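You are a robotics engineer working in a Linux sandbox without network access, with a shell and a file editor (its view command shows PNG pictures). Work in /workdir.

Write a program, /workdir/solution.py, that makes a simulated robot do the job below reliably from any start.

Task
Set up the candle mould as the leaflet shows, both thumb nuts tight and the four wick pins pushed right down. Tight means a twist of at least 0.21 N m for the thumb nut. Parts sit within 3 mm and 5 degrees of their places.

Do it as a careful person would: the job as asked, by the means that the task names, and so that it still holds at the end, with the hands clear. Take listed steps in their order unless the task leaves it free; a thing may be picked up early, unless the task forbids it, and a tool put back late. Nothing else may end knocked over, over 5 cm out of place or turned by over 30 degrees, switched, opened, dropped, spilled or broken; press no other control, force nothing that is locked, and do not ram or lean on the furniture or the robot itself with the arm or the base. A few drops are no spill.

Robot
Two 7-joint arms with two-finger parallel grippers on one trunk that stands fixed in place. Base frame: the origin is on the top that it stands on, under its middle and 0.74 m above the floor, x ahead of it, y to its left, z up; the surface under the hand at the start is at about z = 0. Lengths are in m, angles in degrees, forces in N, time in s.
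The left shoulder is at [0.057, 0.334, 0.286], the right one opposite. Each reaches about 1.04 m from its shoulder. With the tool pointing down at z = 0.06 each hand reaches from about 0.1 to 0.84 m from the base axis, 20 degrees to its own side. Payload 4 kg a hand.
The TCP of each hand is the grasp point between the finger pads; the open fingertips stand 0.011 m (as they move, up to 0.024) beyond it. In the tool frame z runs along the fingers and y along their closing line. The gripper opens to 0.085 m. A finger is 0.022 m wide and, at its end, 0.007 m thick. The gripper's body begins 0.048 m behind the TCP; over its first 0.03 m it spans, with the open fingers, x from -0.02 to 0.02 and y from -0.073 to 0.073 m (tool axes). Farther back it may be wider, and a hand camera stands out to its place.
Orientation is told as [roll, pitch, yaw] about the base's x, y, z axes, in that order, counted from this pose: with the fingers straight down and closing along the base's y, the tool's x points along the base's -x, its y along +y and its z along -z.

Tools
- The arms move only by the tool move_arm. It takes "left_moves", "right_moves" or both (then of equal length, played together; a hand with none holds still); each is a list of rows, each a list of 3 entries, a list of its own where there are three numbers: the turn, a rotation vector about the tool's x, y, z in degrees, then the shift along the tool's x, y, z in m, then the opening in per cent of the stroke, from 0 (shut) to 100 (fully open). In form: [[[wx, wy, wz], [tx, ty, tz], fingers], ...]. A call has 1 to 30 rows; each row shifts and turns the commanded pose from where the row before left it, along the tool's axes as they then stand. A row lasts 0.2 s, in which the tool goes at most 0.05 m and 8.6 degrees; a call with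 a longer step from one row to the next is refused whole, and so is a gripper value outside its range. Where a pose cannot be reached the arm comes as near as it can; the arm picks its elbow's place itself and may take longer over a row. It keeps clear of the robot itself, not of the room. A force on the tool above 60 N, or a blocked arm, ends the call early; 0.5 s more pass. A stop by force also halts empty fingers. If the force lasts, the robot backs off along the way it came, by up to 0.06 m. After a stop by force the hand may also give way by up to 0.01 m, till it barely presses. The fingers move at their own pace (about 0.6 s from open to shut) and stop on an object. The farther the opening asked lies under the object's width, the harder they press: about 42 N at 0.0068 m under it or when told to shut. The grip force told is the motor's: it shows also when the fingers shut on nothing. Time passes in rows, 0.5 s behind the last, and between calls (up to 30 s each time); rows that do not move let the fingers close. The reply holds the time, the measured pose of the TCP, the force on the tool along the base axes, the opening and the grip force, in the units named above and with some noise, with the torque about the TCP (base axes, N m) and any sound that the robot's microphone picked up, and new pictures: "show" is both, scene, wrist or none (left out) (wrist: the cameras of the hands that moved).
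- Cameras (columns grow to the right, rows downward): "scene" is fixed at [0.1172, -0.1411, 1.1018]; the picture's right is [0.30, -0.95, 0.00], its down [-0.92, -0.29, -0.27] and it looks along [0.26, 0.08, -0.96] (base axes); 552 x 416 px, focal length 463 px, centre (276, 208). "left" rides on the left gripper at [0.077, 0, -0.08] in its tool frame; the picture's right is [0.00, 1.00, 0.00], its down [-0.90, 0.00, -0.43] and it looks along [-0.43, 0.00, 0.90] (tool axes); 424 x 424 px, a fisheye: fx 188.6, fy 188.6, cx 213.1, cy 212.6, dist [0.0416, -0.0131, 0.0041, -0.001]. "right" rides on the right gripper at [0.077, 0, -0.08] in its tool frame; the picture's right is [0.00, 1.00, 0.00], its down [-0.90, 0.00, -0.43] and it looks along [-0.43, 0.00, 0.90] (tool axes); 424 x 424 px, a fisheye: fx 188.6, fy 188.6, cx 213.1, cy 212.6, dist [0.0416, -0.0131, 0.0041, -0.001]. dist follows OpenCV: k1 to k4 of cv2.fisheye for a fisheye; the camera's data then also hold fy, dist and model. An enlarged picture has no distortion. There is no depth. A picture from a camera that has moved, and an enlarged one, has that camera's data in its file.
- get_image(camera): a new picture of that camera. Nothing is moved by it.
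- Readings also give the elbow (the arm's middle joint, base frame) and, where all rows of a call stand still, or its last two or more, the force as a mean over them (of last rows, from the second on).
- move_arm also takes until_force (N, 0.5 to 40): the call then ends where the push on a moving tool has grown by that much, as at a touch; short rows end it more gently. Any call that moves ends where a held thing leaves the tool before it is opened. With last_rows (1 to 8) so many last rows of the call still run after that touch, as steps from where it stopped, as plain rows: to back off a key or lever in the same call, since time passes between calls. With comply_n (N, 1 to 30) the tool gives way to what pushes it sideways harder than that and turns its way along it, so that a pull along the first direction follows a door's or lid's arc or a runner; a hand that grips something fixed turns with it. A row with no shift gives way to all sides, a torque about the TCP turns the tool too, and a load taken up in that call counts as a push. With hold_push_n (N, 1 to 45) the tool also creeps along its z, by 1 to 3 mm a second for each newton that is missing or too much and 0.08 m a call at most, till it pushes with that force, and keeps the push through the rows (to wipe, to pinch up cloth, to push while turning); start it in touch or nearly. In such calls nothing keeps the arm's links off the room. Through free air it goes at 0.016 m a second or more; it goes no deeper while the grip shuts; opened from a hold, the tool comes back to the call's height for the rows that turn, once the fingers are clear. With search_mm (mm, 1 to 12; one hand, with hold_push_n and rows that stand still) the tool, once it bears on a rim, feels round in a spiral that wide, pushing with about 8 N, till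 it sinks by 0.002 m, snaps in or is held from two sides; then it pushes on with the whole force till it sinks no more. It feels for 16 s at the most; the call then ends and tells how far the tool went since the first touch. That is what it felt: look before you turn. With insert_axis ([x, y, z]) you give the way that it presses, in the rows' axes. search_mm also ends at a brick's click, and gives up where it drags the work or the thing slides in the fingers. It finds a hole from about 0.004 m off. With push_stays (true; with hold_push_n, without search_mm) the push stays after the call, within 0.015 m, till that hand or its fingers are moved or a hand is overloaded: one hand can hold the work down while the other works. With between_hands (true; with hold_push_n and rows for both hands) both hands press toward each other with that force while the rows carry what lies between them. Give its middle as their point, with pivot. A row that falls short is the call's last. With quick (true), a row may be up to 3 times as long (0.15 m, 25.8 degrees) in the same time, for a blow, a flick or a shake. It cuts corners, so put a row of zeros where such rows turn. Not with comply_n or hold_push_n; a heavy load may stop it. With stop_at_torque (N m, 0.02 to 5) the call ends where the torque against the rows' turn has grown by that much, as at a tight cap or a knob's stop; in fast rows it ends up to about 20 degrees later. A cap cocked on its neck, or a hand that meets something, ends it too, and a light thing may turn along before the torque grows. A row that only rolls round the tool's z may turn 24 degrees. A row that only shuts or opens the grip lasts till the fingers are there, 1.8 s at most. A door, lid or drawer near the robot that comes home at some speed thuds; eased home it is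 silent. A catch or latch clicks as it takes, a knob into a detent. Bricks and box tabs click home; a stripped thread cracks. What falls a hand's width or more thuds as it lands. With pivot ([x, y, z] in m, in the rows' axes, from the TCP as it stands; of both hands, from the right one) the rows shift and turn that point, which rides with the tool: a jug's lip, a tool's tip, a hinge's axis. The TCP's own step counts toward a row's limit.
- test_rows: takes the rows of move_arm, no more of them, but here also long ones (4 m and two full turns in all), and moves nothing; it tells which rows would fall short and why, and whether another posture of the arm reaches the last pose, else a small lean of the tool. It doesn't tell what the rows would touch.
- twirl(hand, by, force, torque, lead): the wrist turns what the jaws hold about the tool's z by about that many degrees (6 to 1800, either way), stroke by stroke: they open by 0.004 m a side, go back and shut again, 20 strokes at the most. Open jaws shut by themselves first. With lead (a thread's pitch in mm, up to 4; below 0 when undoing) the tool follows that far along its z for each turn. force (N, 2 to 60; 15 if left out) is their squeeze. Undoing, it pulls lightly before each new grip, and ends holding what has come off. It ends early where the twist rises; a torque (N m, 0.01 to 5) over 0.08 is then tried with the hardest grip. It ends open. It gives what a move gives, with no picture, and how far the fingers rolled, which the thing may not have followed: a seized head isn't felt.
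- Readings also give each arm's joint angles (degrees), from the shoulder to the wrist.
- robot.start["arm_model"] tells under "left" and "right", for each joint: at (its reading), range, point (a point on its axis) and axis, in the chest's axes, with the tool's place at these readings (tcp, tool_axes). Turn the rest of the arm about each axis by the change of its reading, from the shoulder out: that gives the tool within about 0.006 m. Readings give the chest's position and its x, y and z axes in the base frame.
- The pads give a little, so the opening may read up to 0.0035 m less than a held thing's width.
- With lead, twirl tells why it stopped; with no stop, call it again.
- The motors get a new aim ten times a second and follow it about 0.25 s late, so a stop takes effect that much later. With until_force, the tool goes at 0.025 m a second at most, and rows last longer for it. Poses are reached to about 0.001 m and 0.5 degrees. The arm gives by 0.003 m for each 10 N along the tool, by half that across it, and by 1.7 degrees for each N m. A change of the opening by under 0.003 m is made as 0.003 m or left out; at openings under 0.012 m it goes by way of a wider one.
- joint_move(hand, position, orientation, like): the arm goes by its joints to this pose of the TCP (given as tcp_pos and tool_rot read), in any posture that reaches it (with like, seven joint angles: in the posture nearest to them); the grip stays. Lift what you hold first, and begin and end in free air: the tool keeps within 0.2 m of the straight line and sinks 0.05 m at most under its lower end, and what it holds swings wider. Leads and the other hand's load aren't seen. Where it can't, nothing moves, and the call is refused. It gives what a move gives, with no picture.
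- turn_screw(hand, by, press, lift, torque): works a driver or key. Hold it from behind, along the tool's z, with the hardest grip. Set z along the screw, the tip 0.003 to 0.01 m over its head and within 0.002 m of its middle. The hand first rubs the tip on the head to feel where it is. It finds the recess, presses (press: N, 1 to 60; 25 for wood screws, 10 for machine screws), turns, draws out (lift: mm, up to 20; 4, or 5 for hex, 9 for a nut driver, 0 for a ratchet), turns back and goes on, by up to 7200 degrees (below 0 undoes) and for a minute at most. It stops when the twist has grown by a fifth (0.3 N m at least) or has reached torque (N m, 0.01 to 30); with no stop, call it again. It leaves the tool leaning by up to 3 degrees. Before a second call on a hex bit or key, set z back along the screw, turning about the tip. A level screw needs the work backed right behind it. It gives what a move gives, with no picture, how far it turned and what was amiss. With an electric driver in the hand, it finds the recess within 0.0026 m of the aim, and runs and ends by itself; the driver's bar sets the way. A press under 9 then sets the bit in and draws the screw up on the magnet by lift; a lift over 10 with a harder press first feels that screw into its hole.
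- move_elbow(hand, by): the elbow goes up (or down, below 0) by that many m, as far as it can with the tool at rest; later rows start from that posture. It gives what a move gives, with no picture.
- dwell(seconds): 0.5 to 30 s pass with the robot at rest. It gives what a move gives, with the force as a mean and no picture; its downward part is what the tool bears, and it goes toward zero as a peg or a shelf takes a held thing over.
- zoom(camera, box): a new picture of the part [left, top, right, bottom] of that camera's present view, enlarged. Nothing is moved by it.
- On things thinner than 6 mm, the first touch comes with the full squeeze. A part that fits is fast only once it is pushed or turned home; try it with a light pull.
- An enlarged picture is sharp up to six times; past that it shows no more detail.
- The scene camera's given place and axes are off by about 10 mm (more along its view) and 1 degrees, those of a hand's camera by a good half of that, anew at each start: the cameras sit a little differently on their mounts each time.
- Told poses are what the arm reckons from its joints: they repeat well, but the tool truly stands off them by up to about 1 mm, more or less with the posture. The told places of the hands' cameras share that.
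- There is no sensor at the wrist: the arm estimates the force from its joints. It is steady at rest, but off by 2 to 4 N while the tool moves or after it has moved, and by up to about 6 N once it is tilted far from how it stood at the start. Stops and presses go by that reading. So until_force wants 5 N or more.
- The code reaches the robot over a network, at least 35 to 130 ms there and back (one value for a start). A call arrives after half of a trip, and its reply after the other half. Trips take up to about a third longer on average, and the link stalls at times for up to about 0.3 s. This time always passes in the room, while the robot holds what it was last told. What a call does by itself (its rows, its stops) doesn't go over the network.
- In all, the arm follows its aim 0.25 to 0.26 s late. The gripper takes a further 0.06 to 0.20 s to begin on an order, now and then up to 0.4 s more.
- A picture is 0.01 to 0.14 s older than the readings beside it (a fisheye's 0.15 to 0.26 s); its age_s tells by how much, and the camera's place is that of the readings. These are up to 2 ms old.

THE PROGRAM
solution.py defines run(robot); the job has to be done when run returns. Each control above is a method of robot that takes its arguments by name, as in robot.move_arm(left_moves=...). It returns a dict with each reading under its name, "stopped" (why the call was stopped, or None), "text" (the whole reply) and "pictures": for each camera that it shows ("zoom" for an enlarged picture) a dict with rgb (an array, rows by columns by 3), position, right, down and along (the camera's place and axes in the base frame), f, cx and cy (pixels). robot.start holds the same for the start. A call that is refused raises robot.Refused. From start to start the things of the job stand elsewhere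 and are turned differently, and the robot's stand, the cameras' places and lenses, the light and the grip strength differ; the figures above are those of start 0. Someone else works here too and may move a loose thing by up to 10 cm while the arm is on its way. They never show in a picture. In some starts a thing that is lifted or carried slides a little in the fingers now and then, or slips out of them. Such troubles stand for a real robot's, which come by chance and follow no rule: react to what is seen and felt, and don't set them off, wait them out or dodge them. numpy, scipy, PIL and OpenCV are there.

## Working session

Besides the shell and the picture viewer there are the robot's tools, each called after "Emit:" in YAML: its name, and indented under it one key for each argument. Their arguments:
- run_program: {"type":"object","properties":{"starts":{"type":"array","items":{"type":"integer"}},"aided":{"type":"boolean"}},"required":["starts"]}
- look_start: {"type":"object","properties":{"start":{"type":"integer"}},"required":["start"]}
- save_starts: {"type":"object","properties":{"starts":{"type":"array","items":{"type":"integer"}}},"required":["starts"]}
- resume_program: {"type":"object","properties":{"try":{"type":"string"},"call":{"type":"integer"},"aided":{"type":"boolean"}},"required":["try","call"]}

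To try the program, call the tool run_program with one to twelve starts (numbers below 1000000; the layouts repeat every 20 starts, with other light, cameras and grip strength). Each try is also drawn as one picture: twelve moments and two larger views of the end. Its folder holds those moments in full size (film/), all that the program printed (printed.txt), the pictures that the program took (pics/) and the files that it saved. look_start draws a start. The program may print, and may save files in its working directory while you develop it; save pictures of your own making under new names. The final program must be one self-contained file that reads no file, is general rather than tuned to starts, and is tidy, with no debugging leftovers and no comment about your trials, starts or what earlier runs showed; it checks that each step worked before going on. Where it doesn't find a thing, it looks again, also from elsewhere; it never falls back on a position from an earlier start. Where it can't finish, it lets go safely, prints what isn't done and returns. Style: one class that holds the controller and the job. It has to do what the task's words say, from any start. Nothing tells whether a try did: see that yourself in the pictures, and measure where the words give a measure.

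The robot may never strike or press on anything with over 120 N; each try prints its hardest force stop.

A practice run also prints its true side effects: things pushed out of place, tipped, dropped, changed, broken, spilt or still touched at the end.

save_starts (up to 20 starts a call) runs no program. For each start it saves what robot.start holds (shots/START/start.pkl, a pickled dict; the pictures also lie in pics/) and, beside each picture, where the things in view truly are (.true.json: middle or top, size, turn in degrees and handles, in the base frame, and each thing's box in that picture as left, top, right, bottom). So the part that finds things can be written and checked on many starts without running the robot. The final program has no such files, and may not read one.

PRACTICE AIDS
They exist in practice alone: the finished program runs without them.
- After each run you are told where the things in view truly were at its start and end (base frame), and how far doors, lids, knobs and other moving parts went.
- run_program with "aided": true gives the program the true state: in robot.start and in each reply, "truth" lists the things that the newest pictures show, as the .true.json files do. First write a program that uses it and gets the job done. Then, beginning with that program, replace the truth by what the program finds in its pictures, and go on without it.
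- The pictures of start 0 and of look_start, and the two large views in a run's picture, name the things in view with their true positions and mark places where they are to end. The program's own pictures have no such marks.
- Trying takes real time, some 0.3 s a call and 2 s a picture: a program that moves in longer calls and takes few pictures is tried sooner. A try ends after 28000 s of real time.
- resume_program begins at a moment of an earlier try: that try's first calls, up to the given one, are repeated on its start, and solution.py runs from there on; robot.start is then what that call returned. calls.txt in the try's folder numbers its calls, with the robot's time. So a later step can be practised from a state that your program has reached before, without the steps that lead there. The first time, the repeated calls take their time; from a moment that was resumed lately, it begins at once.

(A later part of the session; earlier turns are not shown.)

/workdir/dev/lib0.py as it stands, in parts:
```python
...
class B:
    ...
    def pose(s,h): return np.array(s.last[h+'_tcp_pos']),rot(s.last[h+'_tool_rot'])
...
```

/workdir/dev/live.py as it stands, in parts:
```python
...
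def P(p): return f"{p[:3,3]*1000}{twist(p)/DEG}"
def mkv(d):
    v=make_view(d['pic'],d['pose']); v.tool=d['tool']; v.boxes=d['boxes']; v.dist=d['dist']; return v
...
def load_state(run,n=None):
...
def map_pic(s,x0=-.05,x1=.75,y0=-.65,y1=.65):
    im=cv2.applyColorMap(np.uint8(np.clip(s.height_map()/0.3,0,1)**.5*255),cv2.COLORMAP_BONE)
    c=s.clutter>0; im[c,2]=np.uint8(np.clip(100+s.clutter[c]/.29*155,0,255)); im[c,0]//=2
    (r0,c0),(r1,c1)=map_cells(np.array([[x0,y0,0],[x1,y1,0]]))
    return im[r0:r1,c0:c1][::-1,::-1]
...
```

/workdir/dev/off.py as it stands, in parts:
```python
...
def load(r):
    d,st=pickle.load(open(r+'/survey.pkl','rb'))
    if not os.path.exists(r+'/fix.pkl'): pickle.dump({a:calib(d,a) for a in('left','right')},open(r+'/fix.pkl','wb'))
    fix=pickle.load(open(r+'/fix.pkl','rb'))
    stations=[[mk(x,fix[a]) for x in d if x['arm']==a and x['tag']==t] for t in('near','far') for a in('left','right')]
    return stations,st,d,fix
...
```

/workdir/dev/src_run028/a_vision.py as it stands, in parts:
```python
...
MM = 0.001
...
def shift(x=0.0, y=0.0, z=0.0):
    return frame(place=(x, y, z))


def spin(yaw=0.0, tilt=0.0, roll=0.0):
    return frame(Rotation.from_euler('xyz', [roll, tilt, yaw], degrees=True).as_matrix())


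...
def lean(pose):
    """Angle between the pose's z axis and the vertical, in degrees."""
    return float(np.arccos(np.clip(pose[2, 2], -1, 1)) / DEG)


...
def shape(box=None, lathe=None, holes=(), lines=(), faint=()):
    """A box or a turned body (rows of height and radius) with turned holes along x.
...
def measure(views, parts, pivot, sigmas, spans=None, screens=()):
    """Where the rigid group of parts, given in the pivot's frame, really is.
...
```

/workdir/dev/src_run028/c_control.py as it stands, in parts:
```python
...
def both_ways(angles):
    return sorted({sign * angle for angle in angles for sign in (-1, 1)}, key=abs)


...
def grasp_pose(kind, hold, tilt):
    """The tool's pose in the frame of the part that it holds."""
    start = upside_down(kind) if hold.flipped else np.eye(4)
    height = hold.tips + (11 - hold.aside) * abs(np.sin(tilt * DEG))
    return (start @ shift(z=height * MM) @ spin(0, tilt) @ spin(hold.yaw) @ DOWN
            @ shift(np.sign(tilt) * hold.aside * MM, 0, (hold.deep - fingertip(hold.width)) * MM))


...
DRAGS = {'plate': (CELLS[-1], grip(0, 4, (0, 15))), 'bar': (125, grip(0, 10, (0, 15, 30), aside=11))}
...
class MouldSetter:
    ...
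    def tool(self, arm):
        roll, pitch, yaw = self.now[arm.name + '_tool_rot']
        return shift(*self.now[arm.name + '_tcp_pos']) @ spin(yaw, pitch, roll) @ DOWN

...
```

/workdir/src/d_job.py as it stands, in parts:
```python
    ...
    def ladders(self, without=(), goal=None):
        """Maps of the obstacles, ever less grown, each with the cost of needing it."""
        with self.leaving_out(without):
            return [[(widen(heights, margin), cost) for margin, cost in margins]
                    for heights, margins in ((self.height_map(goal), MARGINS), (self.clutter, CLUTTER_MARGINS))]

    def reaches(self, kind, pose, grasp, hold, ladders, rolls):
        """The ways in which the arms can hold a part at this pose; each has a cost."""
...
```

View /workdir/v/a.png

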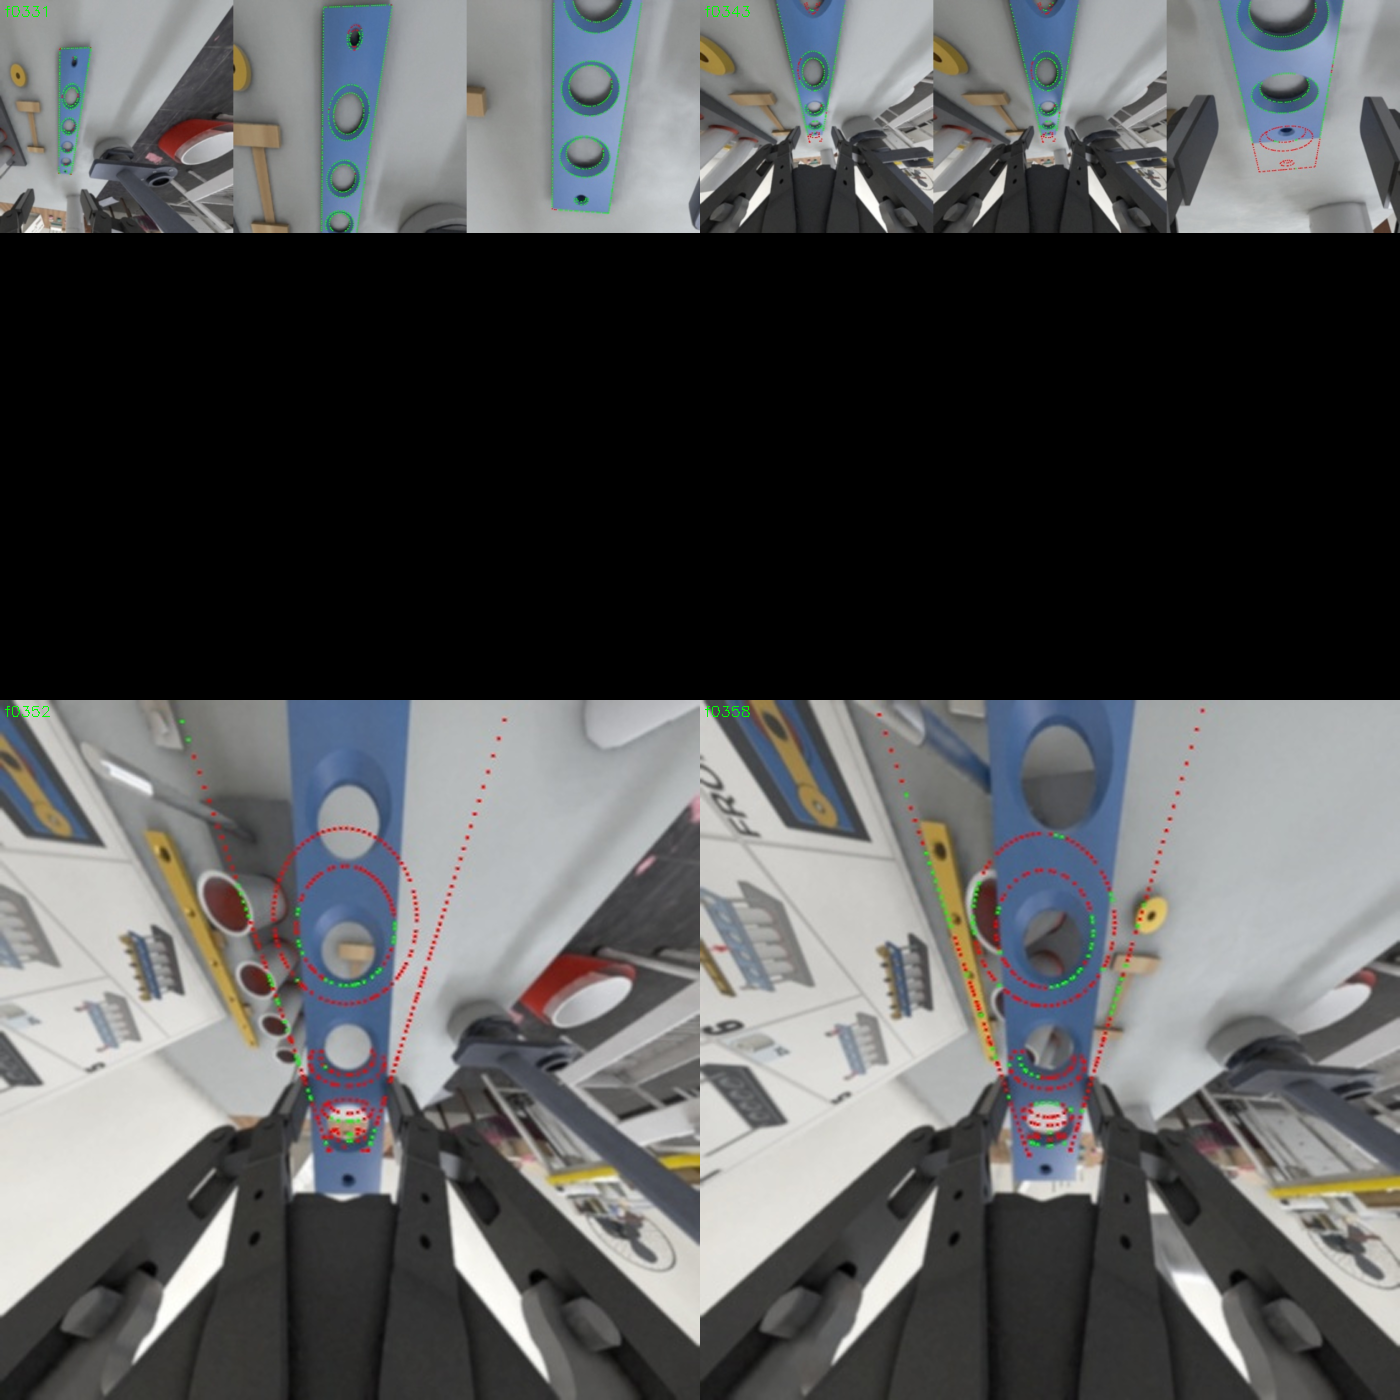

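```bash
cd /workdir && free -m | head -2; nproc; sed -n 626,664p runs/028_start263/log.txt | cut -c1-230; ls runs/028_start263 | grep -E "^(i|t)" ; cat > /tmp/t263.py <<'E'
exec(open('/workdir/dev/live.py').read())
s=load_state('028_start263')
print(len(s.built),[(t.kind,np.round(t.pose[:3,3]*1000),round(lean(t.pose)),t.askew) for t in s.loose])
a=map_pic(s)
s=load_state('028_start261')
print(len(s.built),[(t.kind,np.round(t.pose[:3,3]*1000),round(lean(t.pose)),t.askew) for t in s.loose])
cv2.imwrite('/workdir/v/a.png',np.vstack([a,map_pic(s)]))
E
python /tmp/t263.py
```

```text
               total        used        free      shared  buff/cache   available
Mem:            3984         388        2827          13        1030        3596
2
  choose 3s left cost 9.5 pick 0.0 put 0.0 w30 tilt 15 nut at [ 290.2 -369.3    0. ] lean 0 SPOT [ 266.8 -264.3] lean 0
      #617 t1032 move_ l  [ 401.1 -215.7  224.5] [ 0.1  0.  -8.7] F[0.3 0.3 1.2] T[-22   5   2] w41.6 g0 
      #618 t1037 joint l  [ 290.5 -368.9  225.1] [-0.1 15.1 69.9] F[2.  1.2 2.2] T[-34  45   9] w41.6 g0 
    fit locate nut #620 [ 2.  -0.9 -0. ][0. 0. 0.] m0.87 n103
      #621 t1039 move_ l  [ 291.2 -369.8  224.3] [ 0.  15.1 70. ] F[1.6 0.7 2.2] T[-22  31   6] w41.6 g0 
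      #622 t1046 move_ l until=9 [ 293.1 -369.6   55.9] [ 0.1 14.6 70. ] F[-0.1  2.1  1.2] T[-41   2   2] w41.6 g0 
    fit locate nut #623 [-0.1  0.6 -0.4][ 0. -0.  0.] m0.90 n138
      #624 t1049 move_ l until=9 [ 292.6 -368.9   28.2] [ 0.  15.1 69.9] F[0.6 2.  0.2] T[-52  47  -9] w41.6 g0 
      #625 t1050 move_ l  [ 292.6 -368.9   28.3] [ 0.  15.1 69.9] F[0.8 1.8 0.5] T[-48  51  -9] w29.2 g39 
      #626 t1051 move_ l  [ 292.6 -369.3   47.8] [ 0.  15.1 69.9] F[ 0.8  3.6 -1.1] T[-63  40 -16] w29.2 g39 
      #627 t1053 move_ l  [ 292.6 -368.8  228.4] [ 0.  15.1 69.9] F[-0.4  0.8  0.7] T[-20  12 -18] w29.2 g40 
      #628 t1056 joint l  [ 266.1 -264.   227.9] [ -0.1  15.  108.3] F[0.9 0.8 1.2] T[-17  27   8] w29.2 g39 
    fit look_in_hand nut #630 [-0.8 -0.1  1. ][-0.1 -0.6 -0. ] m0.90 n126
      #631 t1064 move_ l until=9 [ 267.2 -263.2   64.6] [  0.1  15.3 108.3] F[-0.6  2.2  2.7] T[-41   4  -8] w0.0 g29 stopped in row 18 (left hand): the held thing left the tool
!! set_down: RuntimeError the nut has slipped out
!! take: RuntimeError the nut has slipped out
!! install: RuntimeError the nut has slipped out
      #632 t1065 move_ l  [ 267.  -263.2   84.4] [  0.1  15.5 108.3] F[1.1 0.9 1.6] T[-24  32 -15] w0.0 g29 
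      #633 t1067 move_ l  [ 267.2 -263.1  224.9] [  0.1  15.4 108.3] F[1.  1.5 1. ] T[-25  29  -6] w0.0 g29 
  SEEK nut [ 267.2 -263.2   12. ]
      #634 t1069 joint l  [ 267.6 -263.4  224.3] [  0.1   0.  119.9] F[-0.8  0.7  1. ] T[-19  15   2] w0.0 g29 
      #636 t1071 move_ l  [ 267.5 -263.4  224.6] [  0.1   0.  119.8] F[-0.5  0.7  1. ] T[-18  17   1] w85.1 g0 
    identify nut #637 at [ 267.2 -263.2   12. ] floor 0 cpu 3 [ 258.2 -237.1    5.6] lean 179 askew True m0.72 n95
      #638 t1080 joint l  [ 257.8 -237.5  224.8] [-0.1 -0.1 30.2] F[0.7 0.1 1.3] T[-28  33  -3] w85.1 g0 
      #640 t1082 move_ l  [ 257.8 -237.5  224.7] [-0.1 -0.1 30.3] F[0.7 0.1 1.3] T[-28  33  -3] w85.1 g0 
      #642 t1086 joint l  [503.  398.8 360.3] [  0.   -0.5 103.9] F[-0.2  0.4  1.2] T[-5  8  4] w85.1 g0 
      #643 t1090 joint l  [ 68.7 594.8 419.8] [ -0.2  -0.1 178.1] F[-0.1  0.1  2.5] T[-8 11  1] w85.1 g0 
      #645 t1097 joint r  [ 257.9 -236.6  224.8] [  -0.1    0.1 -150.1] F[-0.4 -0.7 -0.2] T[14 -7  0] w29.7 g0 
      #647 t1099 move_ r  [ 257.8 -236.8  225.2] [  -0.1    0.1 -150.1] F[ 0.5 -0.6 -0.3] T[10  6 -3] w85.1 g0 
    fit triangulate nut #637 [ 0. -0. -0.][-0. -0.  0.] m0.71 n95
    fit triangulate nut #637 [0.1 0.4 1.7][-0.   0.4  0. ] m0.65 n251
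    fit triangulate nut #637 [-0. -0.  0.][-0. -0.  0.] m0.64 n243
    fit triangulate nut #637 [ 0.  0. -0.][ 0.2 -0.2 -0.1] m0.67 n266
    fit triangulate nut #637 [-0.1 -0.4 -1. ][-0.  -0.1  0. ] m0.69 n87
    fit triangulate nut #641 [-0.1  0.3 -1. ][ 0.2  0.2 -0.1] m0.74 n98
    fit triangulate nut #648 [-0.6 -0.3 -1.1][-0.3  0.2  0.1] m0.73 n102
    triangulate nut #637 True [ 257.6 -236.9    4. ] lean 179
  seek 4s nut [ 267.2 -263.2   12. ] missing 0
!! choose: RuntimeError no nut can be reached
i0637.jpg
i0637.pkl
t0637.jpg
t0637.pkl
13 [('pin', array([ 441., -292.,    6.]), 0, False), ('pin', array([ 441., -331.,    6.]), 0, False), ('pin', array([ 441., -370.,    6.]), 0, False), ('pin', array([ 442., -409.,    6.]), 0, False), ('nut', array([ 258., -237.,   12.]), 179, True)]
11 [('pin', array([ 442., -292.,    6.]), 0, False), ('pin', array([ 442., -331.,    6.]), 0, False), ('pin', array([ 442., -370.,    6.]), 0, False), ('pin', array([ 442., -409.,    6.]), 0, False), ('nut', array([ 344., -300.,    0.]), 0, False), ('nut', array([ 244., -282.,    0.]), 0, False), ('bar', array([437., -50.,   5.]), 0, False)]
```

View /workdir/v/a.png

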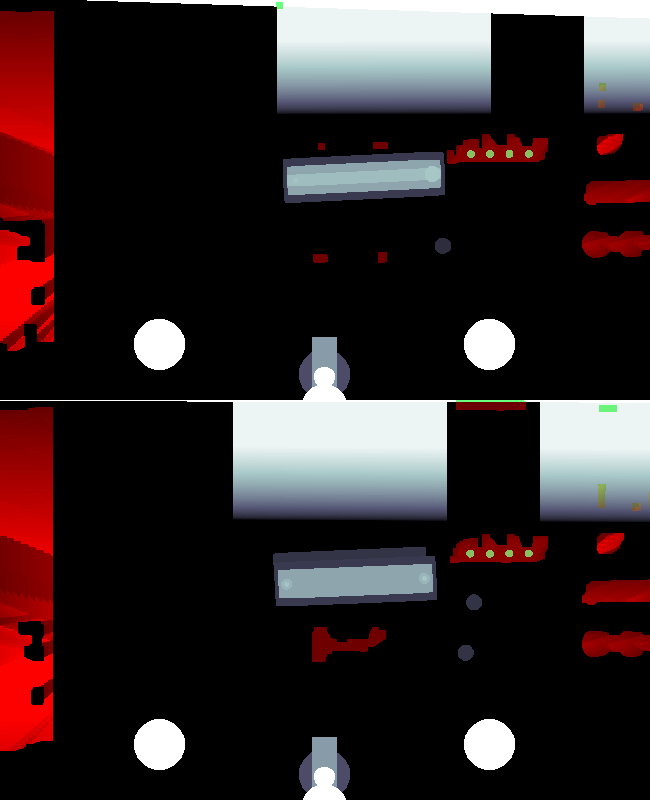

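```bash
cd /workdir/runs/028_start263 && python - <<'E'
exec(open('/workdir/dev/live.py').read())
d=pickle.load(open('t0637.pkl','rb'))
print(len(d),[type(x) for x in d])
vs=[mkv(x) for x in d[0]]
im=cv2.imread('t0637.jpg')
raw=np.hstack([((v.rgb[:,:,::-1]/255.)**.7*255).astype(np.uint8) for v in vs])
cv2.imwrite('/workdir/v/a.png',np.vstack([im,raw]))
E
grep -n "SHAPES\b" -A22 /workdir/src/a_vision.py | sed -n 1,50p
```

```text
5 [<class 'list'>, <class 'str'>, <class 'numpy.ndarray'>, <class 'list'>, <class 'NoneType'>]
123:    return shift(z=SHAPES[kind].size[2] * MM) @ spin(0, 180)
124-
125-
126-def solid(form, points):
127-    """Tells which points, all within the shape's bounds, lie in its material."""
128-    x, y, z = np.moveaxis(points, -1, 0)
129-    full = (z > 0.05) & (z < form.size[2] - 0.05)
130-    if form.lathe is not None:
131-        full &= np.hypot(x, y) < np.interp(z, *form.lathe.T) - 0.1
132-    for middle, rows in form.holes:
133-        full &= (np.hypot(x - middle, y) > np.interp(z, *rows.T) + 0.1) | (z < rows[0, 0])
134-    return full
135-
136-
137-def pierce(bounds, pose, points, eye):
138-    """Where the rays from the points to the eye enter and leave each box."""
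139-    back = inv(pose)
140-    start = apply(back, points) / MM
141-    ray = apply(back, eye) / MM - start
142-    reach, ray = norm(ray, axis=1), unit(ray) + 1e-9
143-    steps = (bounds[..., None, :] - start) / ray
144-    near = np.maximum(steps.min(-3).max(-1), 0.4)
145-    far = np.minimum(steps.max(-3).min(-1), reach)
--
180:SHAPES = {
181-    'base': shape((320, 85, 20), holes=[(x, [(12, 20.5), (18, 20.5), (20, 22.4)]) for x in CELLS]),
182-    'rod': shape(lathe=[(0, 4), (145.3, 4), (146.5, 2.9)]),
183-    'plug': shape(lathe=[(0, 18.8), (1.2, 20), (14, 20), (14.01, 16.5), (21.8, 16.7), (26, 14.3)],
184-                  faint=(0, 1.2, 21.8), holes=[(0, [(0, 2.1), (13, 1.8), (26, 12.2)])]),
185-    'tube': shape(lathe=[(0, 20), (90, 20)], holes=[(0, [(0, 17), (89.2, 17)])]),
186-    'plate': shape((305, 54, 13), holes=[(x, [(7.7, 15.8), (13, 20.9)]) for x in CELLS]
187-                   + [(x, [(11, 4.4), (13, 6.35)]) for x in RODS]),
188-    'spacer': shape(lathe=[(0, 10), (20, 10)], holes=[(0, [(19, 4.5), (20, 5.5)])]),
189-    'bar': shape((305, 20, 10), holes=[(x, [(6.5, 1.9), (10, 5.25)]) for x in CELLS]
190-                 + [(x, [(8, 4.5), (10, 6.5)]) for x in RODS]),
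191-    'nut': shape(lathe=[(0, 8), (4, 8), (4.01, 15), (16, 15)], holes=[(0, [(4, 4.2), (16, 4.2)])]),
192-    'pin': shape(lathe=[(0, 1.5), (136, 1.5), (136.01, 6.8), (154.5, 6.8)]),
193-}
194-
195-
196-# ---------------------------------------------------------------- the hand
197-
198-def fingertip(width):
199-    """How far the fingertips stand beyond the TCP at this opening (mm)."""
200-    return np.sqrt(57.5 ** 2 - (width / 2 - 5.6) ** 2) - 33
201-
202-
```

View /workdir/v/a.png

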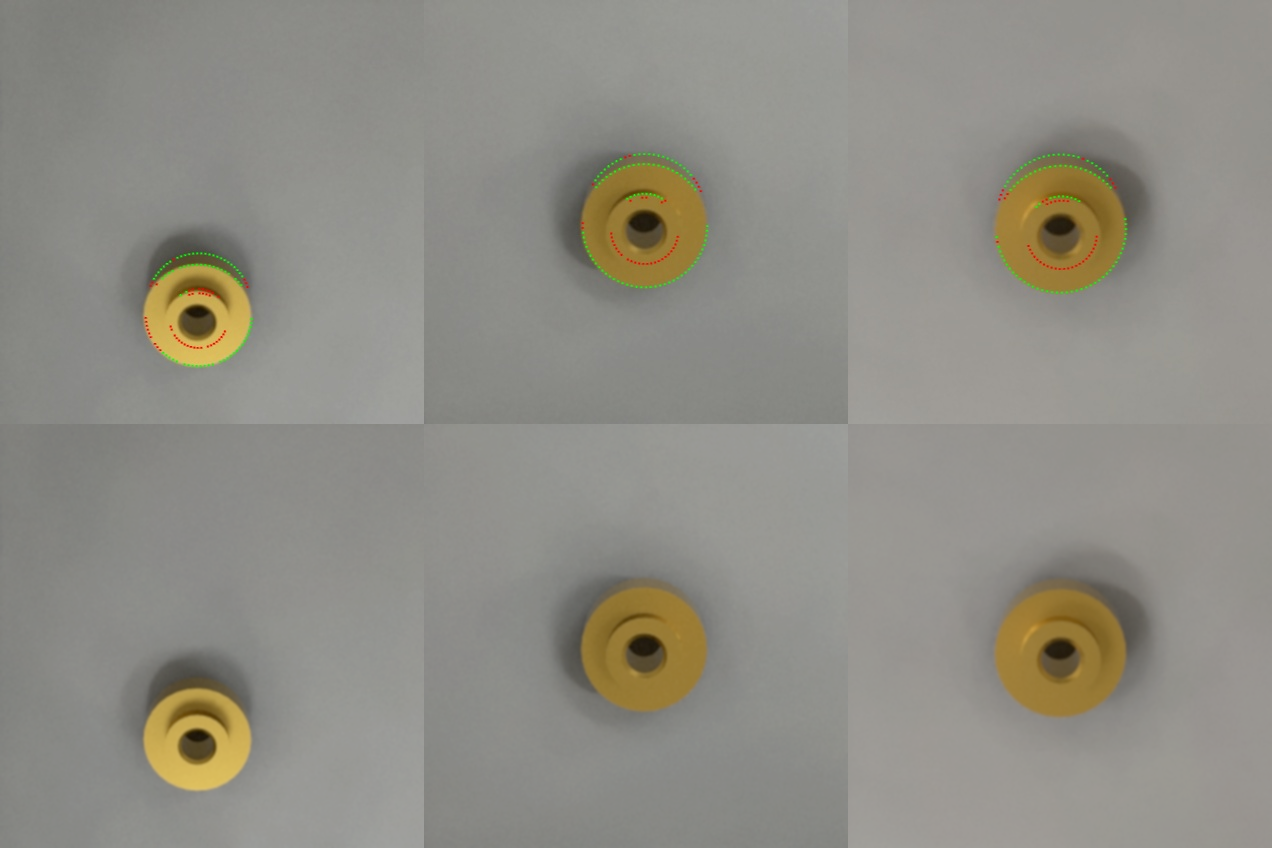

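```bash
cd /workdir/runs/028_start263 && python - <<'E'
exec(open('/workdir/dev/live.py').read())
d=pickle.load(open('t0637.pkl','rb'))
vs=[mkv(x) for x in d[0]]
best=[]
for hr in (8,8.5,9,9.5,10):
  for hz in (7,7.5,8,8.5,9):
    f=shape(lathe=[(0, hr), (hz, hr), (hz+.01, 15), (16, 15)], holes=[(0, [(0, 4.2), (16, 4.2)])])
    part=shift(z=0.016)@spin(0,180)
    r=measure(vs,[(f,part)],shift(.2576,-.2369,0),(3,3,.3,.1,.1,.01),(2,2,0,0,0,0))
    best.append((round(r.match,2),r.count,hr,hz,np.round(r.pose[:3,3]*1000,1)))
for b in sorted(best,key=lambda b:-b[0])[:6]: print(b)
E
sed -n 60,122p /workdir/src/a_vision.py
```

```text
(np.float64(0.44), 247, 9.5, 7, array([ 257.7, -236.9,   -0.6]))
(np.float64(0.44), 244, 9.5, 7.5, array([ 257.6, -236.9,   -0.4]))
(np.float64(0.43), 230, 8, 7.5, array([ 257.6, -236.9,   -0.4]))
(np.float64(0.43), 239, 9, 7.5, array([ 257.6, -236.9,   -0.5]))
(np.float64(0.43), 239, 9, 8, array([ 257.6, -236.9,   -0.2]))
(np.float64(0.42), 223, 8, 7, array([ 257.6, -236.9,   -0.7]))
def heading(pose):
    """Turn of the pose's x axis about the vertical, in degrees."""
    return np.arctan2(pose[1, 0], pose[0, 0]) / DEG


def apart(one, other):
    """Level distance between two poses."""
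    return norm(one[:2, 3] - other[:2, 3])


def at_height(pose, z):
    return shift(z=z - pose[2, 3]) @ pose


DOWN = frame(np.diag([-1.0, 1.0, -1.0]))


# ------------------------------------------------------------------ shapes

def segment(start, end):
    """Points along a straight edge, each with the edge's direction."""
    start, end = np.array(start, float), np.array(end, float)
    count = max(2, int(norm(end - start) / 1.5))
    points = start + np.outer((np.arange(count) + 0.5) / count, end - start)
    return np.hstack([points, np.tile(unit(end - start), (count, 1))])


def circle(x, z, radius):
    angle = np.linspace(0, 2 * np.pi, int(20 + 4 * radius), endpoint=False)
    cos, sin = np.cos(angle), np.sin(angle)
    return np.column_stack([x + radius * cos, radius * sin, z + 0 * cos, -sin, cos, 0 * cos])


def shape(box=None, lathe=None, holes=(), lines=(), faint=()):
    """A box or a turned body (rows of height and radius) with turned holes along x.

    The body's edges at the faint heights show in a picture only where they are its outline.
    """
    form = Bag(lathe=None, faint=faint, holes=[(x, np.array(rows, float)) for x, rows in holes])
    edges = [segment(*line) for line in lines]
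    edges += [circle(x, z, r) for x, rows in holes for z, r in rows]
    if lathe:
        form.lathe = np.array(lathe, float)
        edges += [circle(0, z, r) for z, r in lathe if z not in faint]
        box = (2 * form.lathe[:, 1].max(),) * 2 + (lathe[-1][0],)
    elif box:
        ring = [(x * box[0] / 2, y * box[1] / 2) for x, y in ((-1, -1), (1, -1), (1, 1), (-1, 1))]
        for here, before in zip(ring, ring[-1:] + ring):
            edges += [segment(here + (z,), before + (z,)) for z in (0, box[2])]
            edges.append(segment(here + (0,), here + (box[2],)))
    form.size = np.array(box or (0, 0, 0), float)
    form.bounds = form.size * [[-0.5, -0.5, 0], [0.5, 0.5, 1]]
    form.edges, form.reach = edges, norm(np.vstack(edges)[:, :3], axis=1).max()
    return form


def corners(form, pose):
    box = np.stack(np.meshgrid(*form.bounds.T), -1).reshape(-1, 3)
    return apply(pose, box * MM)


def upside_down(kind):
    """The move that puts a part's top where its foot was."""
```

```bash
cd /workdir && sed -n 205,240p runs/028_start261/log.txt | cut -c1-200; cat > /tmp/t261.py <<'E'
exec(open('/workdir/dev/live.py').read())
s=load_state('028_start261')
thing=[t for t in s.loose if t.kind=='bar'][0]
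print(P(thing.pose),P(s.base),P(s.leaflet))
self=s
kind, (along, hold), ladders = thing.kind, DRAGS[thing.kind], self.ladders([thing])
picks = [pick for side, tilt in product((-1, 1), both_ways(hold.tilts)) for pick in self.reaches(
            'pin', thing.pose @ shift(side * along * MM), grasp_pose('pin', hold, tilt), hold, ladders, (0,))]
print(len(picks),[(p.arm.name,round(p.cost),np.round(p.tool[:3,3]*1000)) for p in picks][:10])
E
python /tmp/t261.py
```

```text
  engage 0s plug nudge [-0.  0.  0.][ 0. -0.  0.] at [ 0.2 -0.5  2. ]
      #243 t329 move_ r until=7 [383.1  28.2  50.2] [ -0.5  -0.1 -47.8] F[-0.3 -0.2  0.8] T[ 8 -3 12] w32.4 g24 stopped in row 4 (right hand): TOUCH
    fit look_in_hand plug #244 [ 0.1 -0.  -0.2][ 0.1  0.2 -0. ] m0.80 n193
  lower 0s plug[-0.1  0.3 -0.8][-0.1  0.4  0.1]
      #245 t330 move_ r  [383.2  28.3  50.2] [ -0.5  -0.1 -47.8] F[-0.3 -0.3  0.6] T[11 -5 12] w42.5 g0 
      #246 t331 move_ r  [382.8  28.2  69.9] [ -0.5  -0.1 -47.8] F[ 1.9 -0.4  1.1] T[ 2 20  9] w42.5 g0 
      #247 t333 move_ r  [383.3  27.8 225.1] [ -0.5   0.  -47.8] F[-0.3  0.7 -0.7] T[-19 -14  21] w42.5 g0 
    fit inspect plug #248 [ 0.1  0.6 -1.6][ 0.1 -0.  -0. ] m0.81 n251
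  inspect 0s plug [ 0.1  0.6 -1.6][ 0.1 -0.  -0. ]
  install 1s =========== plug 90 done at call 248, t 333, real 357 cpu 32
      #249 t336 move_ l  [ 63.6 594.1 420.1] [  0.    0.  179.7] F[-0.9  1.  -1.4] T[-29  -6 -15] w31.6 g0 
      #250 t340 joint r  [ 419.  -471.8  339.6] [  -0.4    0.2 -113.9] F[ 1.5  0.6 -0.8] T[-1 26 25] w42.5 g0 
      #251 t344 joint r  [  56.4 -594.2  420.4] [ -0.1   0.  179.8] F[ 1.1 -0.7 -0.9] T[ 9 24 29] w42.5 g0 
      #253 t348 joint l  [452.8 497.  352.8] [  0.   -0.9 134.9] F[-0.6  1.6 -0.6] T[-39  -2 -17] w31.6 g0 
      #254 t352 joint l  [474.3 -50.3 225.2] [ 0.3 -0.4 90.1] F[-0.4  1.2 -0.3] T[-34   8 -10] w32.0 g0 
    fit locate bar #256 [-0.5 -0.2  1.8][0.  0.5 0. ] m0.92 n812
      #259 t354 move_ l  [474.5 -49.9 224.7] [-0.3  0.1 90.2] F[-0.4  1.4 -0.9] T[-35   4  -7] w31.6 g0 
      #260 t362 move_ l until=9 [475.4 -50.1  61.5] [-0.1  0.4 89.8] F[-0.5  1.  -0.8] T[-27   6  -5] w31.6 g0 
    fit locate bar #261 [ 0.3 -0.4 -0.6][ 0.  -0.2 -0.1] m0.90 n386
      #264 t364 move_ l until=9 [474.8 -50.   36.6] [ 0.3  0.1 89.8] F[-0.1  1.3 -0.5] T[-22   6  -6] w31.6 g0 
      #265 t365 move_ l  [475.1 -50.   36.7] [ 0.2  0.1 89.8] F[ 0.6  1.1 -0.2] T[-23  -2 -10] w19.9 g23 
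      #266 t366 move_ l  [474.7 -49.7  56.4] [ 0.3  0.1 89.8] F[-0.2  0.4 -6.2] T[-11   6  -9] w19.9 g24 
      #267 t367 move_ l  [475.1 -50.7 134. ] [ 0.2  0.1 89.8] F[-0.6  1.8 -1. ] T[-17  -3 -11] w0.0 g19 stopped in row 3 (left hand): the held thing left the tool
!! fetch: RuntimeError the bar has slipped out
!! look_ahead: RuntimeError the bar has slipped out
      #268 t368 move_ l  [475.1 -50.9 154.6] [ 0.2  0.1 89.8] F[ 0.1  1.3 -0.7] T[-21   8 -21] w0.0 g20 
      #269 t369 move_ l  [474.7 -50.5 225.1] [ 0.2  0.1 89.8] F[-1.   0.4 -1.1] T[-15 -16 -15] w0.0 g19 
  SEEK bar [475.1 -50.7  12. ]
      #270 t372 joint l  [375.5  30.4 420. ] [ 0.2 -0.2 44.7] F[-1.   1.2 -1.1] T[-35 -14 -18] w0.0 g19 
      #272 t375 move_ l  [375.6  30.2 419.8] [ 0.2 -0.2 44.8] F[-0.9  1.3 -1.3] T[-37 -13 -17] w85.0 g0 
      #280 t379 joint l  [383.5 466.7 429. ] [ -0.1  -0.3 112.4] F[-0.4 -0.2 -1.4] T[-18  -4 -16] w85.0 g0 
      #281 t383 joint l  [ 63.1 594.3 420.1] [  0.    0.  179.8] F[ 0.1  1.2 -0.7] T[-22   3 -12] w85.0 g0 
      #283 t389 joint r  [ 494.7 -270.2  419.8] [ -0.2   0.  -45.1] F[ 1.1  0.5 -1.3] T[-4  6 19] w42.5 g0 
      #285 t391 move_ r  [ 494.8 -270.4  420.1] [ -0.1   0.  -45.1] F[ 1.1 -0.6 -0.9] T[6 9 8] w85.0 g0 
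  seek 1s bar [475.1 -50.7  12. ] missing 0
  look_ahead 6s 
[437.4 -50.1   5.3][-0.3  0.3 92.5] [386.4 -62.2  -0.4][-0.   0.  92.3] [511.5 -30.1  -0. ][ 0.   0.  -0.4]
0 []
```

```bash
cd /workdir; for r in 019 020 021 022 023 024 025 026 027 028; do for d in runs/${r}_start*; do [ -f $d/log.txt ] && grep -E "^!! (fetch|aim|lower|engage|set_down|line_up|put_on|take|install|look_ahead).*slipped" $d/log.txt | awk -v d=$d '{k=$5; if (k!=p || NR-n>0 && $2!="take:" && $2!="install:" && $2!="look_ahead:") if ($2!="take:" && $2!="install:" && $2!="look_ahead:") print d, $2, k; p=k; n=NR}'; done; done | awk '{print $3,$2}' | sort | uniq -c; cat dev/x_drop.py; cat dev/x_drag.py
```

```text
      1 bar aim:
      4 bar fetch:
      4 nut aim:
      2 nut set_down:
      1 pin fetch:
      1 pin lower:
      2 plate aim:
      2 plate fetch:
      1 plate lower:
      7 plug aim:
      1 plug engage:
      6 plug fetch:
      1 plug line_up:
      2 plug set_down:
      3 spacer aim:
      1 spacer fetch:
      4 tube aim:
      7 tube fetch:
START=int(os.getcwd().split('start')[-1])
DROPS={142:{'plug':(2,5),'tube':(3,),'pin':(2,)},145:{'plug':(4,),'tube':(2,5),'plate':(1,),'spacer':(2,)},148:{'plug':(3,),'tube':(4,),'bar':(1,),'pin':(3,)}}.get(START,{})
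_fetch=MouldSetter.fetch; _n={}; _rng=np.random.default_rng(START)
def _drop(s,plan):
    _fetch(s,plan); k=plan.thing.kind; _n[k]=_n.get(k,0)+1; a=plan.arm
    if _n[k] in DROPS.get(k,()):
        j0=s.joints(a); j1=plan.put.joints
        for f in list(_rng.uniform(.1,.9,4))+[0]:
            p=s.forward(a,j0+(j1-j0)*f)[0]
            if s.posture(a,p) is not None and is_clear(widen(s.height_map(),14),body_points(SHAPES[k],p@a.held.in_hand)): break
        if f: s.travel(a,p)
        way=s.tool(a)[:3,:3].T@unit((s.forward(a,j0+(j1-j0)*(f+.05))[0][:3,3]-p[:3,3])*(1,1,0))*.018
        s.call('move_arm',**{a.name+'_moves':[[[0,0,0],way.tolist(),0 if i<1 else min(100,(a.held.width+12)/.85)] for i in range(4)]}); a.opening=a.held.width+12
        s.call('dwell',seconds=3); log('DROPPED',k,s.tool(a)[:3,3]*1000)
        a.held=None; s.lost.append((k,at_height(s.tool(a),.012)))
        r=s.robot.get_image(camera='scene'); log('TRUTH',[(t['name'],t.get('centre'),t.get('foot_top_z')) for t in r['truth'] if k in t['name']])
        raise Trouble('dropped on purpose')
MouldSetter.fetch=_drop
START=int(os.getcwd().split('start')[-1]); MAXREAL[0]=1500
def truth(s,k,tag):
    r=s.robot.get_image(camera='scene'); r2=[s.robot.get_image(camera=a.name) for a in s.arms]
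    log('TRUTH',tag,{(t['name'],tuple(t.get('centre')),t.get('yaw'),t.get('tilt')) for x in [r]+r2 for t in x['truth'] if k in t['name']})
_drag=MouldSetter.drag
def _dg(s,p):
    truth(s,'plate','before')
    try: _drag(s,p)
    finally: s.rise(p.arm); truth(s,'plate','after')
MouldSetter.drag=_dg
def job(s):
    x,y,z,yaw={161:(0,.056,.02,0),163:(.03,.05,.02,4),164:(-.02,.062,.02,-3),165:(0,.053,.02,0),170:(0,.088,.012,0),174:(.0,.058,.02,2),171:(-.04,.056,.02,8)}[START]
    s.survey(); th=[t for t in s.loose if t.kind=='plate'][0]
    side=np.sign(apply(inv(s.base),th.pose[:3,3])[1]); spot=s.base@shift(x,side*y,z)@spin(yaw)
    p=s.plan([th],shift(z=.1)@spot,False); s.fetch(p); s.set_down(p.arm,spot@p.put.turned); s.loose=[t for t in s.loose if t is not th]
    s.built=STEPS[:8]; s.lost.append(('plate',spot))
    arm=s.persist(s.take,'plate',s.base@seat_pose('plate',0)); log('TAKEN'); s.built=[]; s.put_back(arm)
```

```bash
cd /workdir && sed -n 137,178p src/a_vision.py; sed -n 196,427p src/a_vision.py
```

```text
def pierce(bounds, pose, points, eye):
    """Where the rays from the points to the eye enter and leave each box."""
    back = inv(pose)
    start = apply(back, points) / MM
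    ray = apply(back, eye) / MM - start
    reach, ray = norm(ray, axis=1), unit(ray) + 1e-9
    steps = (bounds[..., None, :] - start) / ray
    near = np.maximum(steps.min(-3).max(-1), 0.4)
    far = np.minimum(steps.max(-3).min(-1), reach)
    return start, ray, near, far


def hides(form, pose, points, eye):
    start, ray, near, far = pierce(form.bounds, pose, points, eye)
    hit = far > near
    steps = near[hit, None] + np.outer((far - near)[hit], np.linspace(0, 1, 32) ** 1.5)
    hit[hit] = solid(form, start[hit, None] + ray[hit, None] * steps[..., None]).any(1)
    return hit


def silhouette(form, eye):
    """The side lines and faint edges of a turned body as seen from the eye (in the shape's frame)."""
    if form.lathe is None:
        return []
    lines, runs = [], np.diff(form.lathe, axis=0, prepend=0)
    for (z0, r0), (z1, r1), before, after in zip(form.lathe, form.lathe[1:], runs, runs[1:]):
        ratio = (r0 + (r1 - r0) * (eye[2] - z0) / (z1 - z0)) / (norm(eye[:2]) + 1e-9)
        if z1 - z0 > 2 and abs(ratio) < 0.95:
            for angle in np.arctan2(eye[1], eye[0]) + np.arccos(ratio) * np.array([-1, 1]):
                cos, sin = np.cos(angle), np.sin(angle)
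                lines.append(segment((r0 * cos, r0 * sin, z0), (r1 * cos, r1 * sin, z1)))
        if z0 in form.faint:
            ring = circle(0, z0, r0)
            facing = [(ring[:, :2] @ eye[:2] / r0 - r0) * up - (eye[2] - z0) * out for up, out in (before, after)]
            lines.append(ring[np.prod(facing, axis=0) < 0])
    return lines


CELLS = (-90, -30, 30, 90)
RODS = (-137.5, 137.5)
LONG = ('plate', 'bar')
REVERSIBLE = ('tube', 'spacer')
# ---------------------------------------------------------------- the hand

def fingertip(width):
    """How far the fingertips stand beyond the TCP at this opening (mm)."""
    return np.sqrt(57.5 ** 2 - (width / 2 - 5.6) ** 2) - 33


def finger_pads(width):
    """The edges of the finger pads that the hand's own camera sees."""
    end = fingertip(width) + 0.4
    root = end - 37.4
    lines = []
    for side in (-1, 1):
        face, seam, back = (side * (width / 2 + depth) for depth in (0.05, 1.6, 6.68))
        lines += [((11, y, root + 1), (11, y, end - 6)) for y in (face, seam, back)]
        lines += [((-11, face, root + 1), (-11, face, end - 6)), ((11, seam, root), (11, back, root)),
                  ((10, face, root), (-10, face, root)), ((5, face, end), (-5, face, end))]
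    return shape(lines=lines)


def finger_boxes(width):
    """Boxes round the fingers, their links and the front of the gripper's body."""
    end, half = fingertip(width), width / 2
    rows = [(11, half, half + 7, end - 38, end), (11.5, half + 7, half + 13, end - 38, end - 6)]
    levels = np.linspace(end - 38, -66, 5)
    outer = np.linspace(half + 32, 62 + width / 7, 5)
    inner = np.linspace(half, 0, 5)
    rows += [(19.5, inner[k + 1], outer[k + 1], levels[k + 1], levels[k]) for k in range(4)]
    rows += [(19.5, 0, outer[-1], -95, -66), (20, 0, 38, -80, -48)]
    return np.array([[[-x, min(side * a, side * b), z0], [x, max(side * a, side * b), z1]]
                     for x, a, b, z0, z1 in rows for side in (-1, 1)])


@lru_cache(maxsize=32)
def hand_points(width):
    """Points on the hand's outside, in metres in the tool frame."""
    others = [[[-55, -19, -120], [-30, 19, -79]], [[30, -20, -125], [99, 20, -79]],
              [[-45, -46, -165], [80, 46, -138]]]
    points = []
    for low, high in list(finger_boxes(width)) + others:
        axes = [np.linspace(a, b, int((b - a) / 5) + 2) for a, b in zip(low, high)]
        grid = np.stack(np.meshgrid(*axes), -1).reshape(-1, 3)
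        points.append(grid[((grid == low) | (grid == high)).any(1)])
    for z in np.arange(-80, -360, -8):
        radius = np.interp(-z, [80, 100, 165, 170, 280, 300], [30, 38, 38, 46, 46, 52])
        points += [circle(0, z, r)[::4, :3] for r in (radius, radius - 6)]
    return np.vstack(points) * MM


# ------------------------------------------------------------------ vision

def camera_pose(picture):
    left, _, right = np.linalg.svd(np.column_stack([picture['right'], picture['down'], picture['along']]))
    return frame(left @ right, picture['position'])


def make_view(picture, pose):
    """A picture, taken from this pose, with its colour gradients and their noise."""
    smooth = cv2.GaussianBlur(picture['rgb'].astype(np.float32), (0, 0), 1.0)
    gx, gy = (cv2.Sobel(smooth, cv2.CV_32F, *order, scale=16) for order in ((1, 0), (0, 1)))
    noise = max(32.0, float(np.median(np.sqrt((gx ** 2 + gy ** 2).sum(2)))))
    return Bag(pose=pose, f=picture['f'], centre=np.array([picture['cx'], picture['cy']]) - 0.5, dist=None,
               rgb=np.uint8(smooth), gx=np.int16(gx), gy=np.int16(gy), noise=noise)


def project(view, points):
    ray = (points - view.pose[:3, 3]) @ view.pose[:3, :3]
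    if view.dist is None:
        return view.centre + view.f * ray[..., :2] / np.maximum(ray[..., 2:], 1e-4)
    angle = np.arctan2(norm(ray[..., :2], axis=-1), ray[..., 2])
    radius = view.f * angle * np.polyval([*view.dist[::-1], 1], angle ** 2)
    return view.centre + unit(ray[..., :2]) * radius[..., None]


def sample(image, pixels):
    flat = pixels.reshape(-1, 2).astype(np.float32)
    table = np.pad(flat, ((0, 512 - len(flat) % 512), (0, 0))).reshape(-1, 512, 2)
    values = cv2.remap(image, table, None, cv2.INTER_LINEAR).reshape((-1,) + image.shape[2:])
    return values[:len(flat)].reshape(pixels.shape[:-1] + image.shape[2:])


def in_sight(view, points, screens=()):
    """Tells which points lie in the picture and are hidden by neither hand nor screens."""
    eye, pixels = view.pose[:3, 3], project(view, points)
    seen = ((pixels > 3) & (pixels < np.array(view.rgb.shape[1::-1]) - 4)).all(1)
    if view.boxes is not None:
        _, _, near, far = pierce(view.boxes, view.tool, points[seen], eye)
        seen[seen] = (far < near).all(0)
    for form, pose in screens:
        seen[seen] = ~hides(form, pose, points[seen], eye)
    return seen


def sight(view, parts, pivot, screens=()):
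    """The edge points that the parts should show in the view; a fit moves them about pivot."""
    eye, rows = view.pose[:3, 3], []
    for form, pose in parts:
        for edge in form.edges + silhouette(form, apply(inv(pose), eye) / MM):
            rows.append(np.column_stack([apply(pose, edge[:, :3] * MM), edge[:, 3:] @ pose[:3, :3].T,
                                         np.full(len(edge), len(rows))]))
    rows = np.vstack(rows)
    cells = np.column_stack([project(view, rows[:, :3]) // 4, rows[:, 6]])
    rows = rows[np.unique(cells, axis=0, return_index=True)[1]]
    rows = rows[abs((unit(eye - rows[:, :3]) * rows[:, 3:6]).sum(1)) < 0.98]
    rows = rows[in_sight(view, rows[:, :3], [*parts, *screens])]
    back = inv(pivot)
    found = Bag(view=view, pivot=pivot, points=apply(back, rows[:, :3]), along=rows[:, 3:6] @ back[:3, :3].T)
    if len(rows) > 8:
        pixels, normal, _ = edge_pixels(found, np.eye(4))
        near = cKDTree(pixels).query(pixels, 8)[1]
        gap = abs(((pixels[near] - pixels[:, None]) * normal[:, None]).sum(2))
        parallel = abs((normal[near] * normal[:, None]).sum(2)) > 0.9
        close = norm(pixels[near] - pixels[:, None], axis=2) < 8
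        clear = ~(close & parallel & (gap < 3) & (rows[near, 6] != rows[:, None, 6])).any(1)
        found.points, found.along = found.points[clear], found.along[clear]
    return found


def edge_pixels(seen, change):
    """Pixels, edge normals and the pixels' derivatives by a further shift and turn."""
    pose = seen.pivot @ change
    points = apply(pose, seen.points)
    pixels = project(seen.view, points)
    by_shift = np.stack([(project(seen.view, points + 1e-5 * axis) - pixels) / 1e-5
                         for axis in pose[:3, :3].T], -1)
    along = unit(np.einsum('nij,nj->ni', by_shift, seen.along))
    slope = np.concatenate([by_shift, np.cross(seen.points[:, None], by_shift)], -1)
    return pixels, along[:, ::-1] * [-1, 1], slope


def find_edges(view, pixels, normal, reach):
    """Offset along each normal to the likeliest edge within reach, and its weight."""
    half = int(np.ceil(reach)) + 1
    steps = np.arange(-half, half + 1.0)
    along = normal[:, ::-1] * [1, -1]
    probes = (pixels[:, None, None] + steps[:, None, None] * normal[:, None, None]
              + np.array([[-1.5], [0], [1.5]]) * along[:, None, None])
    gx, gy = sample(view.gx, probes).mean(2), sample(view.gy, probes).mean(2)
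    across, lengthwise = (norm(gx * way[:, None, :1] + gy * way[:, None, 1:], axis=2)
                          for way in (normal, along))
    before, here, after = across[:, :-2], across[:, 1:-1], across[:, 2:]
    peak = (here >= before) & (here > after) & (here > 1.6 * view.noise) & (here > 2 * lengthwise[:, 1:-1])
    best = (peak * np.sqrt(here) * np.exp(-2 * (steps[1:-1] / half) ** 2)).argmax(1)
    before, here, after, peak = (a[np.arange(len(best)), best] for a in (before, here, after, peak))
    fine = np.clip(0.5 * (before - after) / (before - 2 * here + after - 1e-9), -0.5, 0.5)
    return steps[1:-1][best] + fine, peak * here ** 2 / (here ** 2 + (3 * view.noise) ** 2)


def edge_field(view, blur):
    """The directions of the picture's sharp edges as double-angle vectors of length 0 to 1."""
    gx, gy = (g - cv2.GaussianBlur(g, (0, 0), 5) for g in (np.float32(view.gx), np.float32(view.gy)))
    xx, yy, xy = (np.einsum('ijk,ijk->ij', a, b) for a, b in ((gx, gx), (gy, gy), (gx, gy)))
    energy = cv2.dilate(xx + yy, np.ones((5, 5))) + (2 * view.noise) ** 2
    return cv2.GaussianBlur(np.dstack([(xx - yy) / energy, 2 * xy / energy]), (0, 0), blur)


def search(sights, spans, steps):
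    """Tries a grid of shifts and turns; returns the one whose edges agree best."""
    axes = [np.arange(-round(span / step), round(span / step) + 1) * step for span, step in zip(spans, steps)]
    grid = np.stack(np.meshgrid(*axes), -1).reshape(-1, 6).astype(np.float32)
    score = -1e-3 * norm(grid / steps, axis=1)
    for seen in sights:
        if len(seen.points):
            pixels, normal, slope = (np.float32(a[::len(a) // 160 + 1]) for a in edge_pixels(seen, np.eye(4)))
            blur = max(0.5, 0.5 * np.median(abs(slope[..., :3]).max((1, 2))) * steps[0])
            probes = pixels + (grid @ slope.reshape(-1, 6).T).reshape(len(grid), -1, 2)
            doubled = np.column_stack([normal[:, 0] ** 2 - normal[:, 1] ** 2, 2 * normal.prod(1)])
            score += sample(edge_field(seen.view, blur), probes).reshape(len(grid), -1) @ doubled.ravel()
    best = grid[score.argmax()]
    return frame(turn(best[3:]), best[:3])


def fit(sights, sigmas, offset=np.eye(4), reaches=(1.5, 1.0, 0.6, 0.6)):
    """Robust fit of the edges. The pivot already lies by offset from where it was expected."""
    sights = [seen for seen in sights if len(seen.points)]
    change, prior = np.eye(4), np.asarray(sigmas, float) ** -2
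    if not sights:
        return Bag(change=change, match=0.0, count=0)
    for reach in reaches:
        rows = []
        for seen in sights:
            pixels, normal, slope = edge_pixels(seen, change)
            span = max(2.0, reach * MM * np.median(norm(slope[..., :3], axis=2)))
            rows.append(np.column_stack([np.einsum('ni,nij->nj', normal, slope),
                                         *find_edges(seen.view, pixels, normal, span),
                                         np.full(len(pixels), span / 4)]))
        rows = np.vstack(rows)
        slope, (gap, weight, scale) = rows[:, :6], rows[:, 6:].T
        moved = np.concatenate([(offset @ change)[:3, 3], twist(offset @ change)])
        step = np.zeros(6)
        for widen in (3, 2, 1, 1, 1, 1):
            trust = weight / (1 + ((gap - slope @ step) / (scale * widen)) ** 2) / 4
            step = np.linalg.solve(slope.T @ (slope * trust[:, None]) + np.diag(prior),
                                   slope.T @ (trust * gap) - prior * moved)
        change = change @ frame(turn(step[3:]), step[:3])
    good = (weight > 0) & (abs(gap - slope @ step) < 2 * scale)
    return Bag(change=change, match=good.mean(), count=int(good.sum()))


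def measure(views, parts, pivot, sigmas, spans=None, screens=()):
    """Where the rigid group of parts, given in the pivot's frame, really is.

    sigmas and spans hold three shifts in mm and three turns in degrees along the pivot's axes.
    """
    def sights(pose):
        return [sight(view, [(form, pose @ place) for form, place in parts], pose, screens) for view in views]

    offset = np.eye(4)
    if spans is not None:
        size = max(max(norm(place[:3, 3]) / MM, form.reach) for form, place in parts)
        steps = max(1.0, max(spans[:3]) / 14) * np.array([1, 1, 2] + [1 / max(size, 20) / DEG] * 3)
        while (2 * np.rint(spans / steps) + 1).prod() > 30000:
            steps *= 1.1
        offset = search(sights(pivot), np.array(spans) * UNITS, steps * UNITS)
    result = fit(sights(pivot @ offset), np.array(sigmas) * UNITS, offset)
    result.pose = pivot @ offset @ result.change
    return result


def pin_swing(views, head):
    """By how many degrees a held pin has swung about its head (given in the tool frame),
    told from how far the two flanks of its shaft reach in most of the views."""
    swings = np.linspace(-14, 14, 141)
    tips = np.array([apply(head @ spin(0, swing), (0, 0, -PIN_HEAD)) for swing in swings])
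    outward = np.argsort(norm(np.subtract(*(project(views[0], apply(views[0].tool, points))
                                            for points in (tips, head[:3, 3]))), axis=1))
    across = np.add.outer(np.arange(-3, 3.1, 0.3), (-2.5, -0.9, 0.9, 2.5)) * MM
    probes = tips[outward, None, None] + across[..., None] * head[:3, 1]
    shades = np.array([sample(np.float32(view.rgb), project(view, apply(view.tool, probes))) for view in views])
    flanks = np.median(norm(shades[..., ::2, :] - shades[..., 1::2, :], axis=-1).min(-1), axis=0)
    score = np.cumsum(np.log(cv2.dilate(flanks, np.ones((1, 3))) / 10 + 1e-3).clip(-1, 0.5), axis=0)
    return swings[outward[score.max(1).argmax()]]
```

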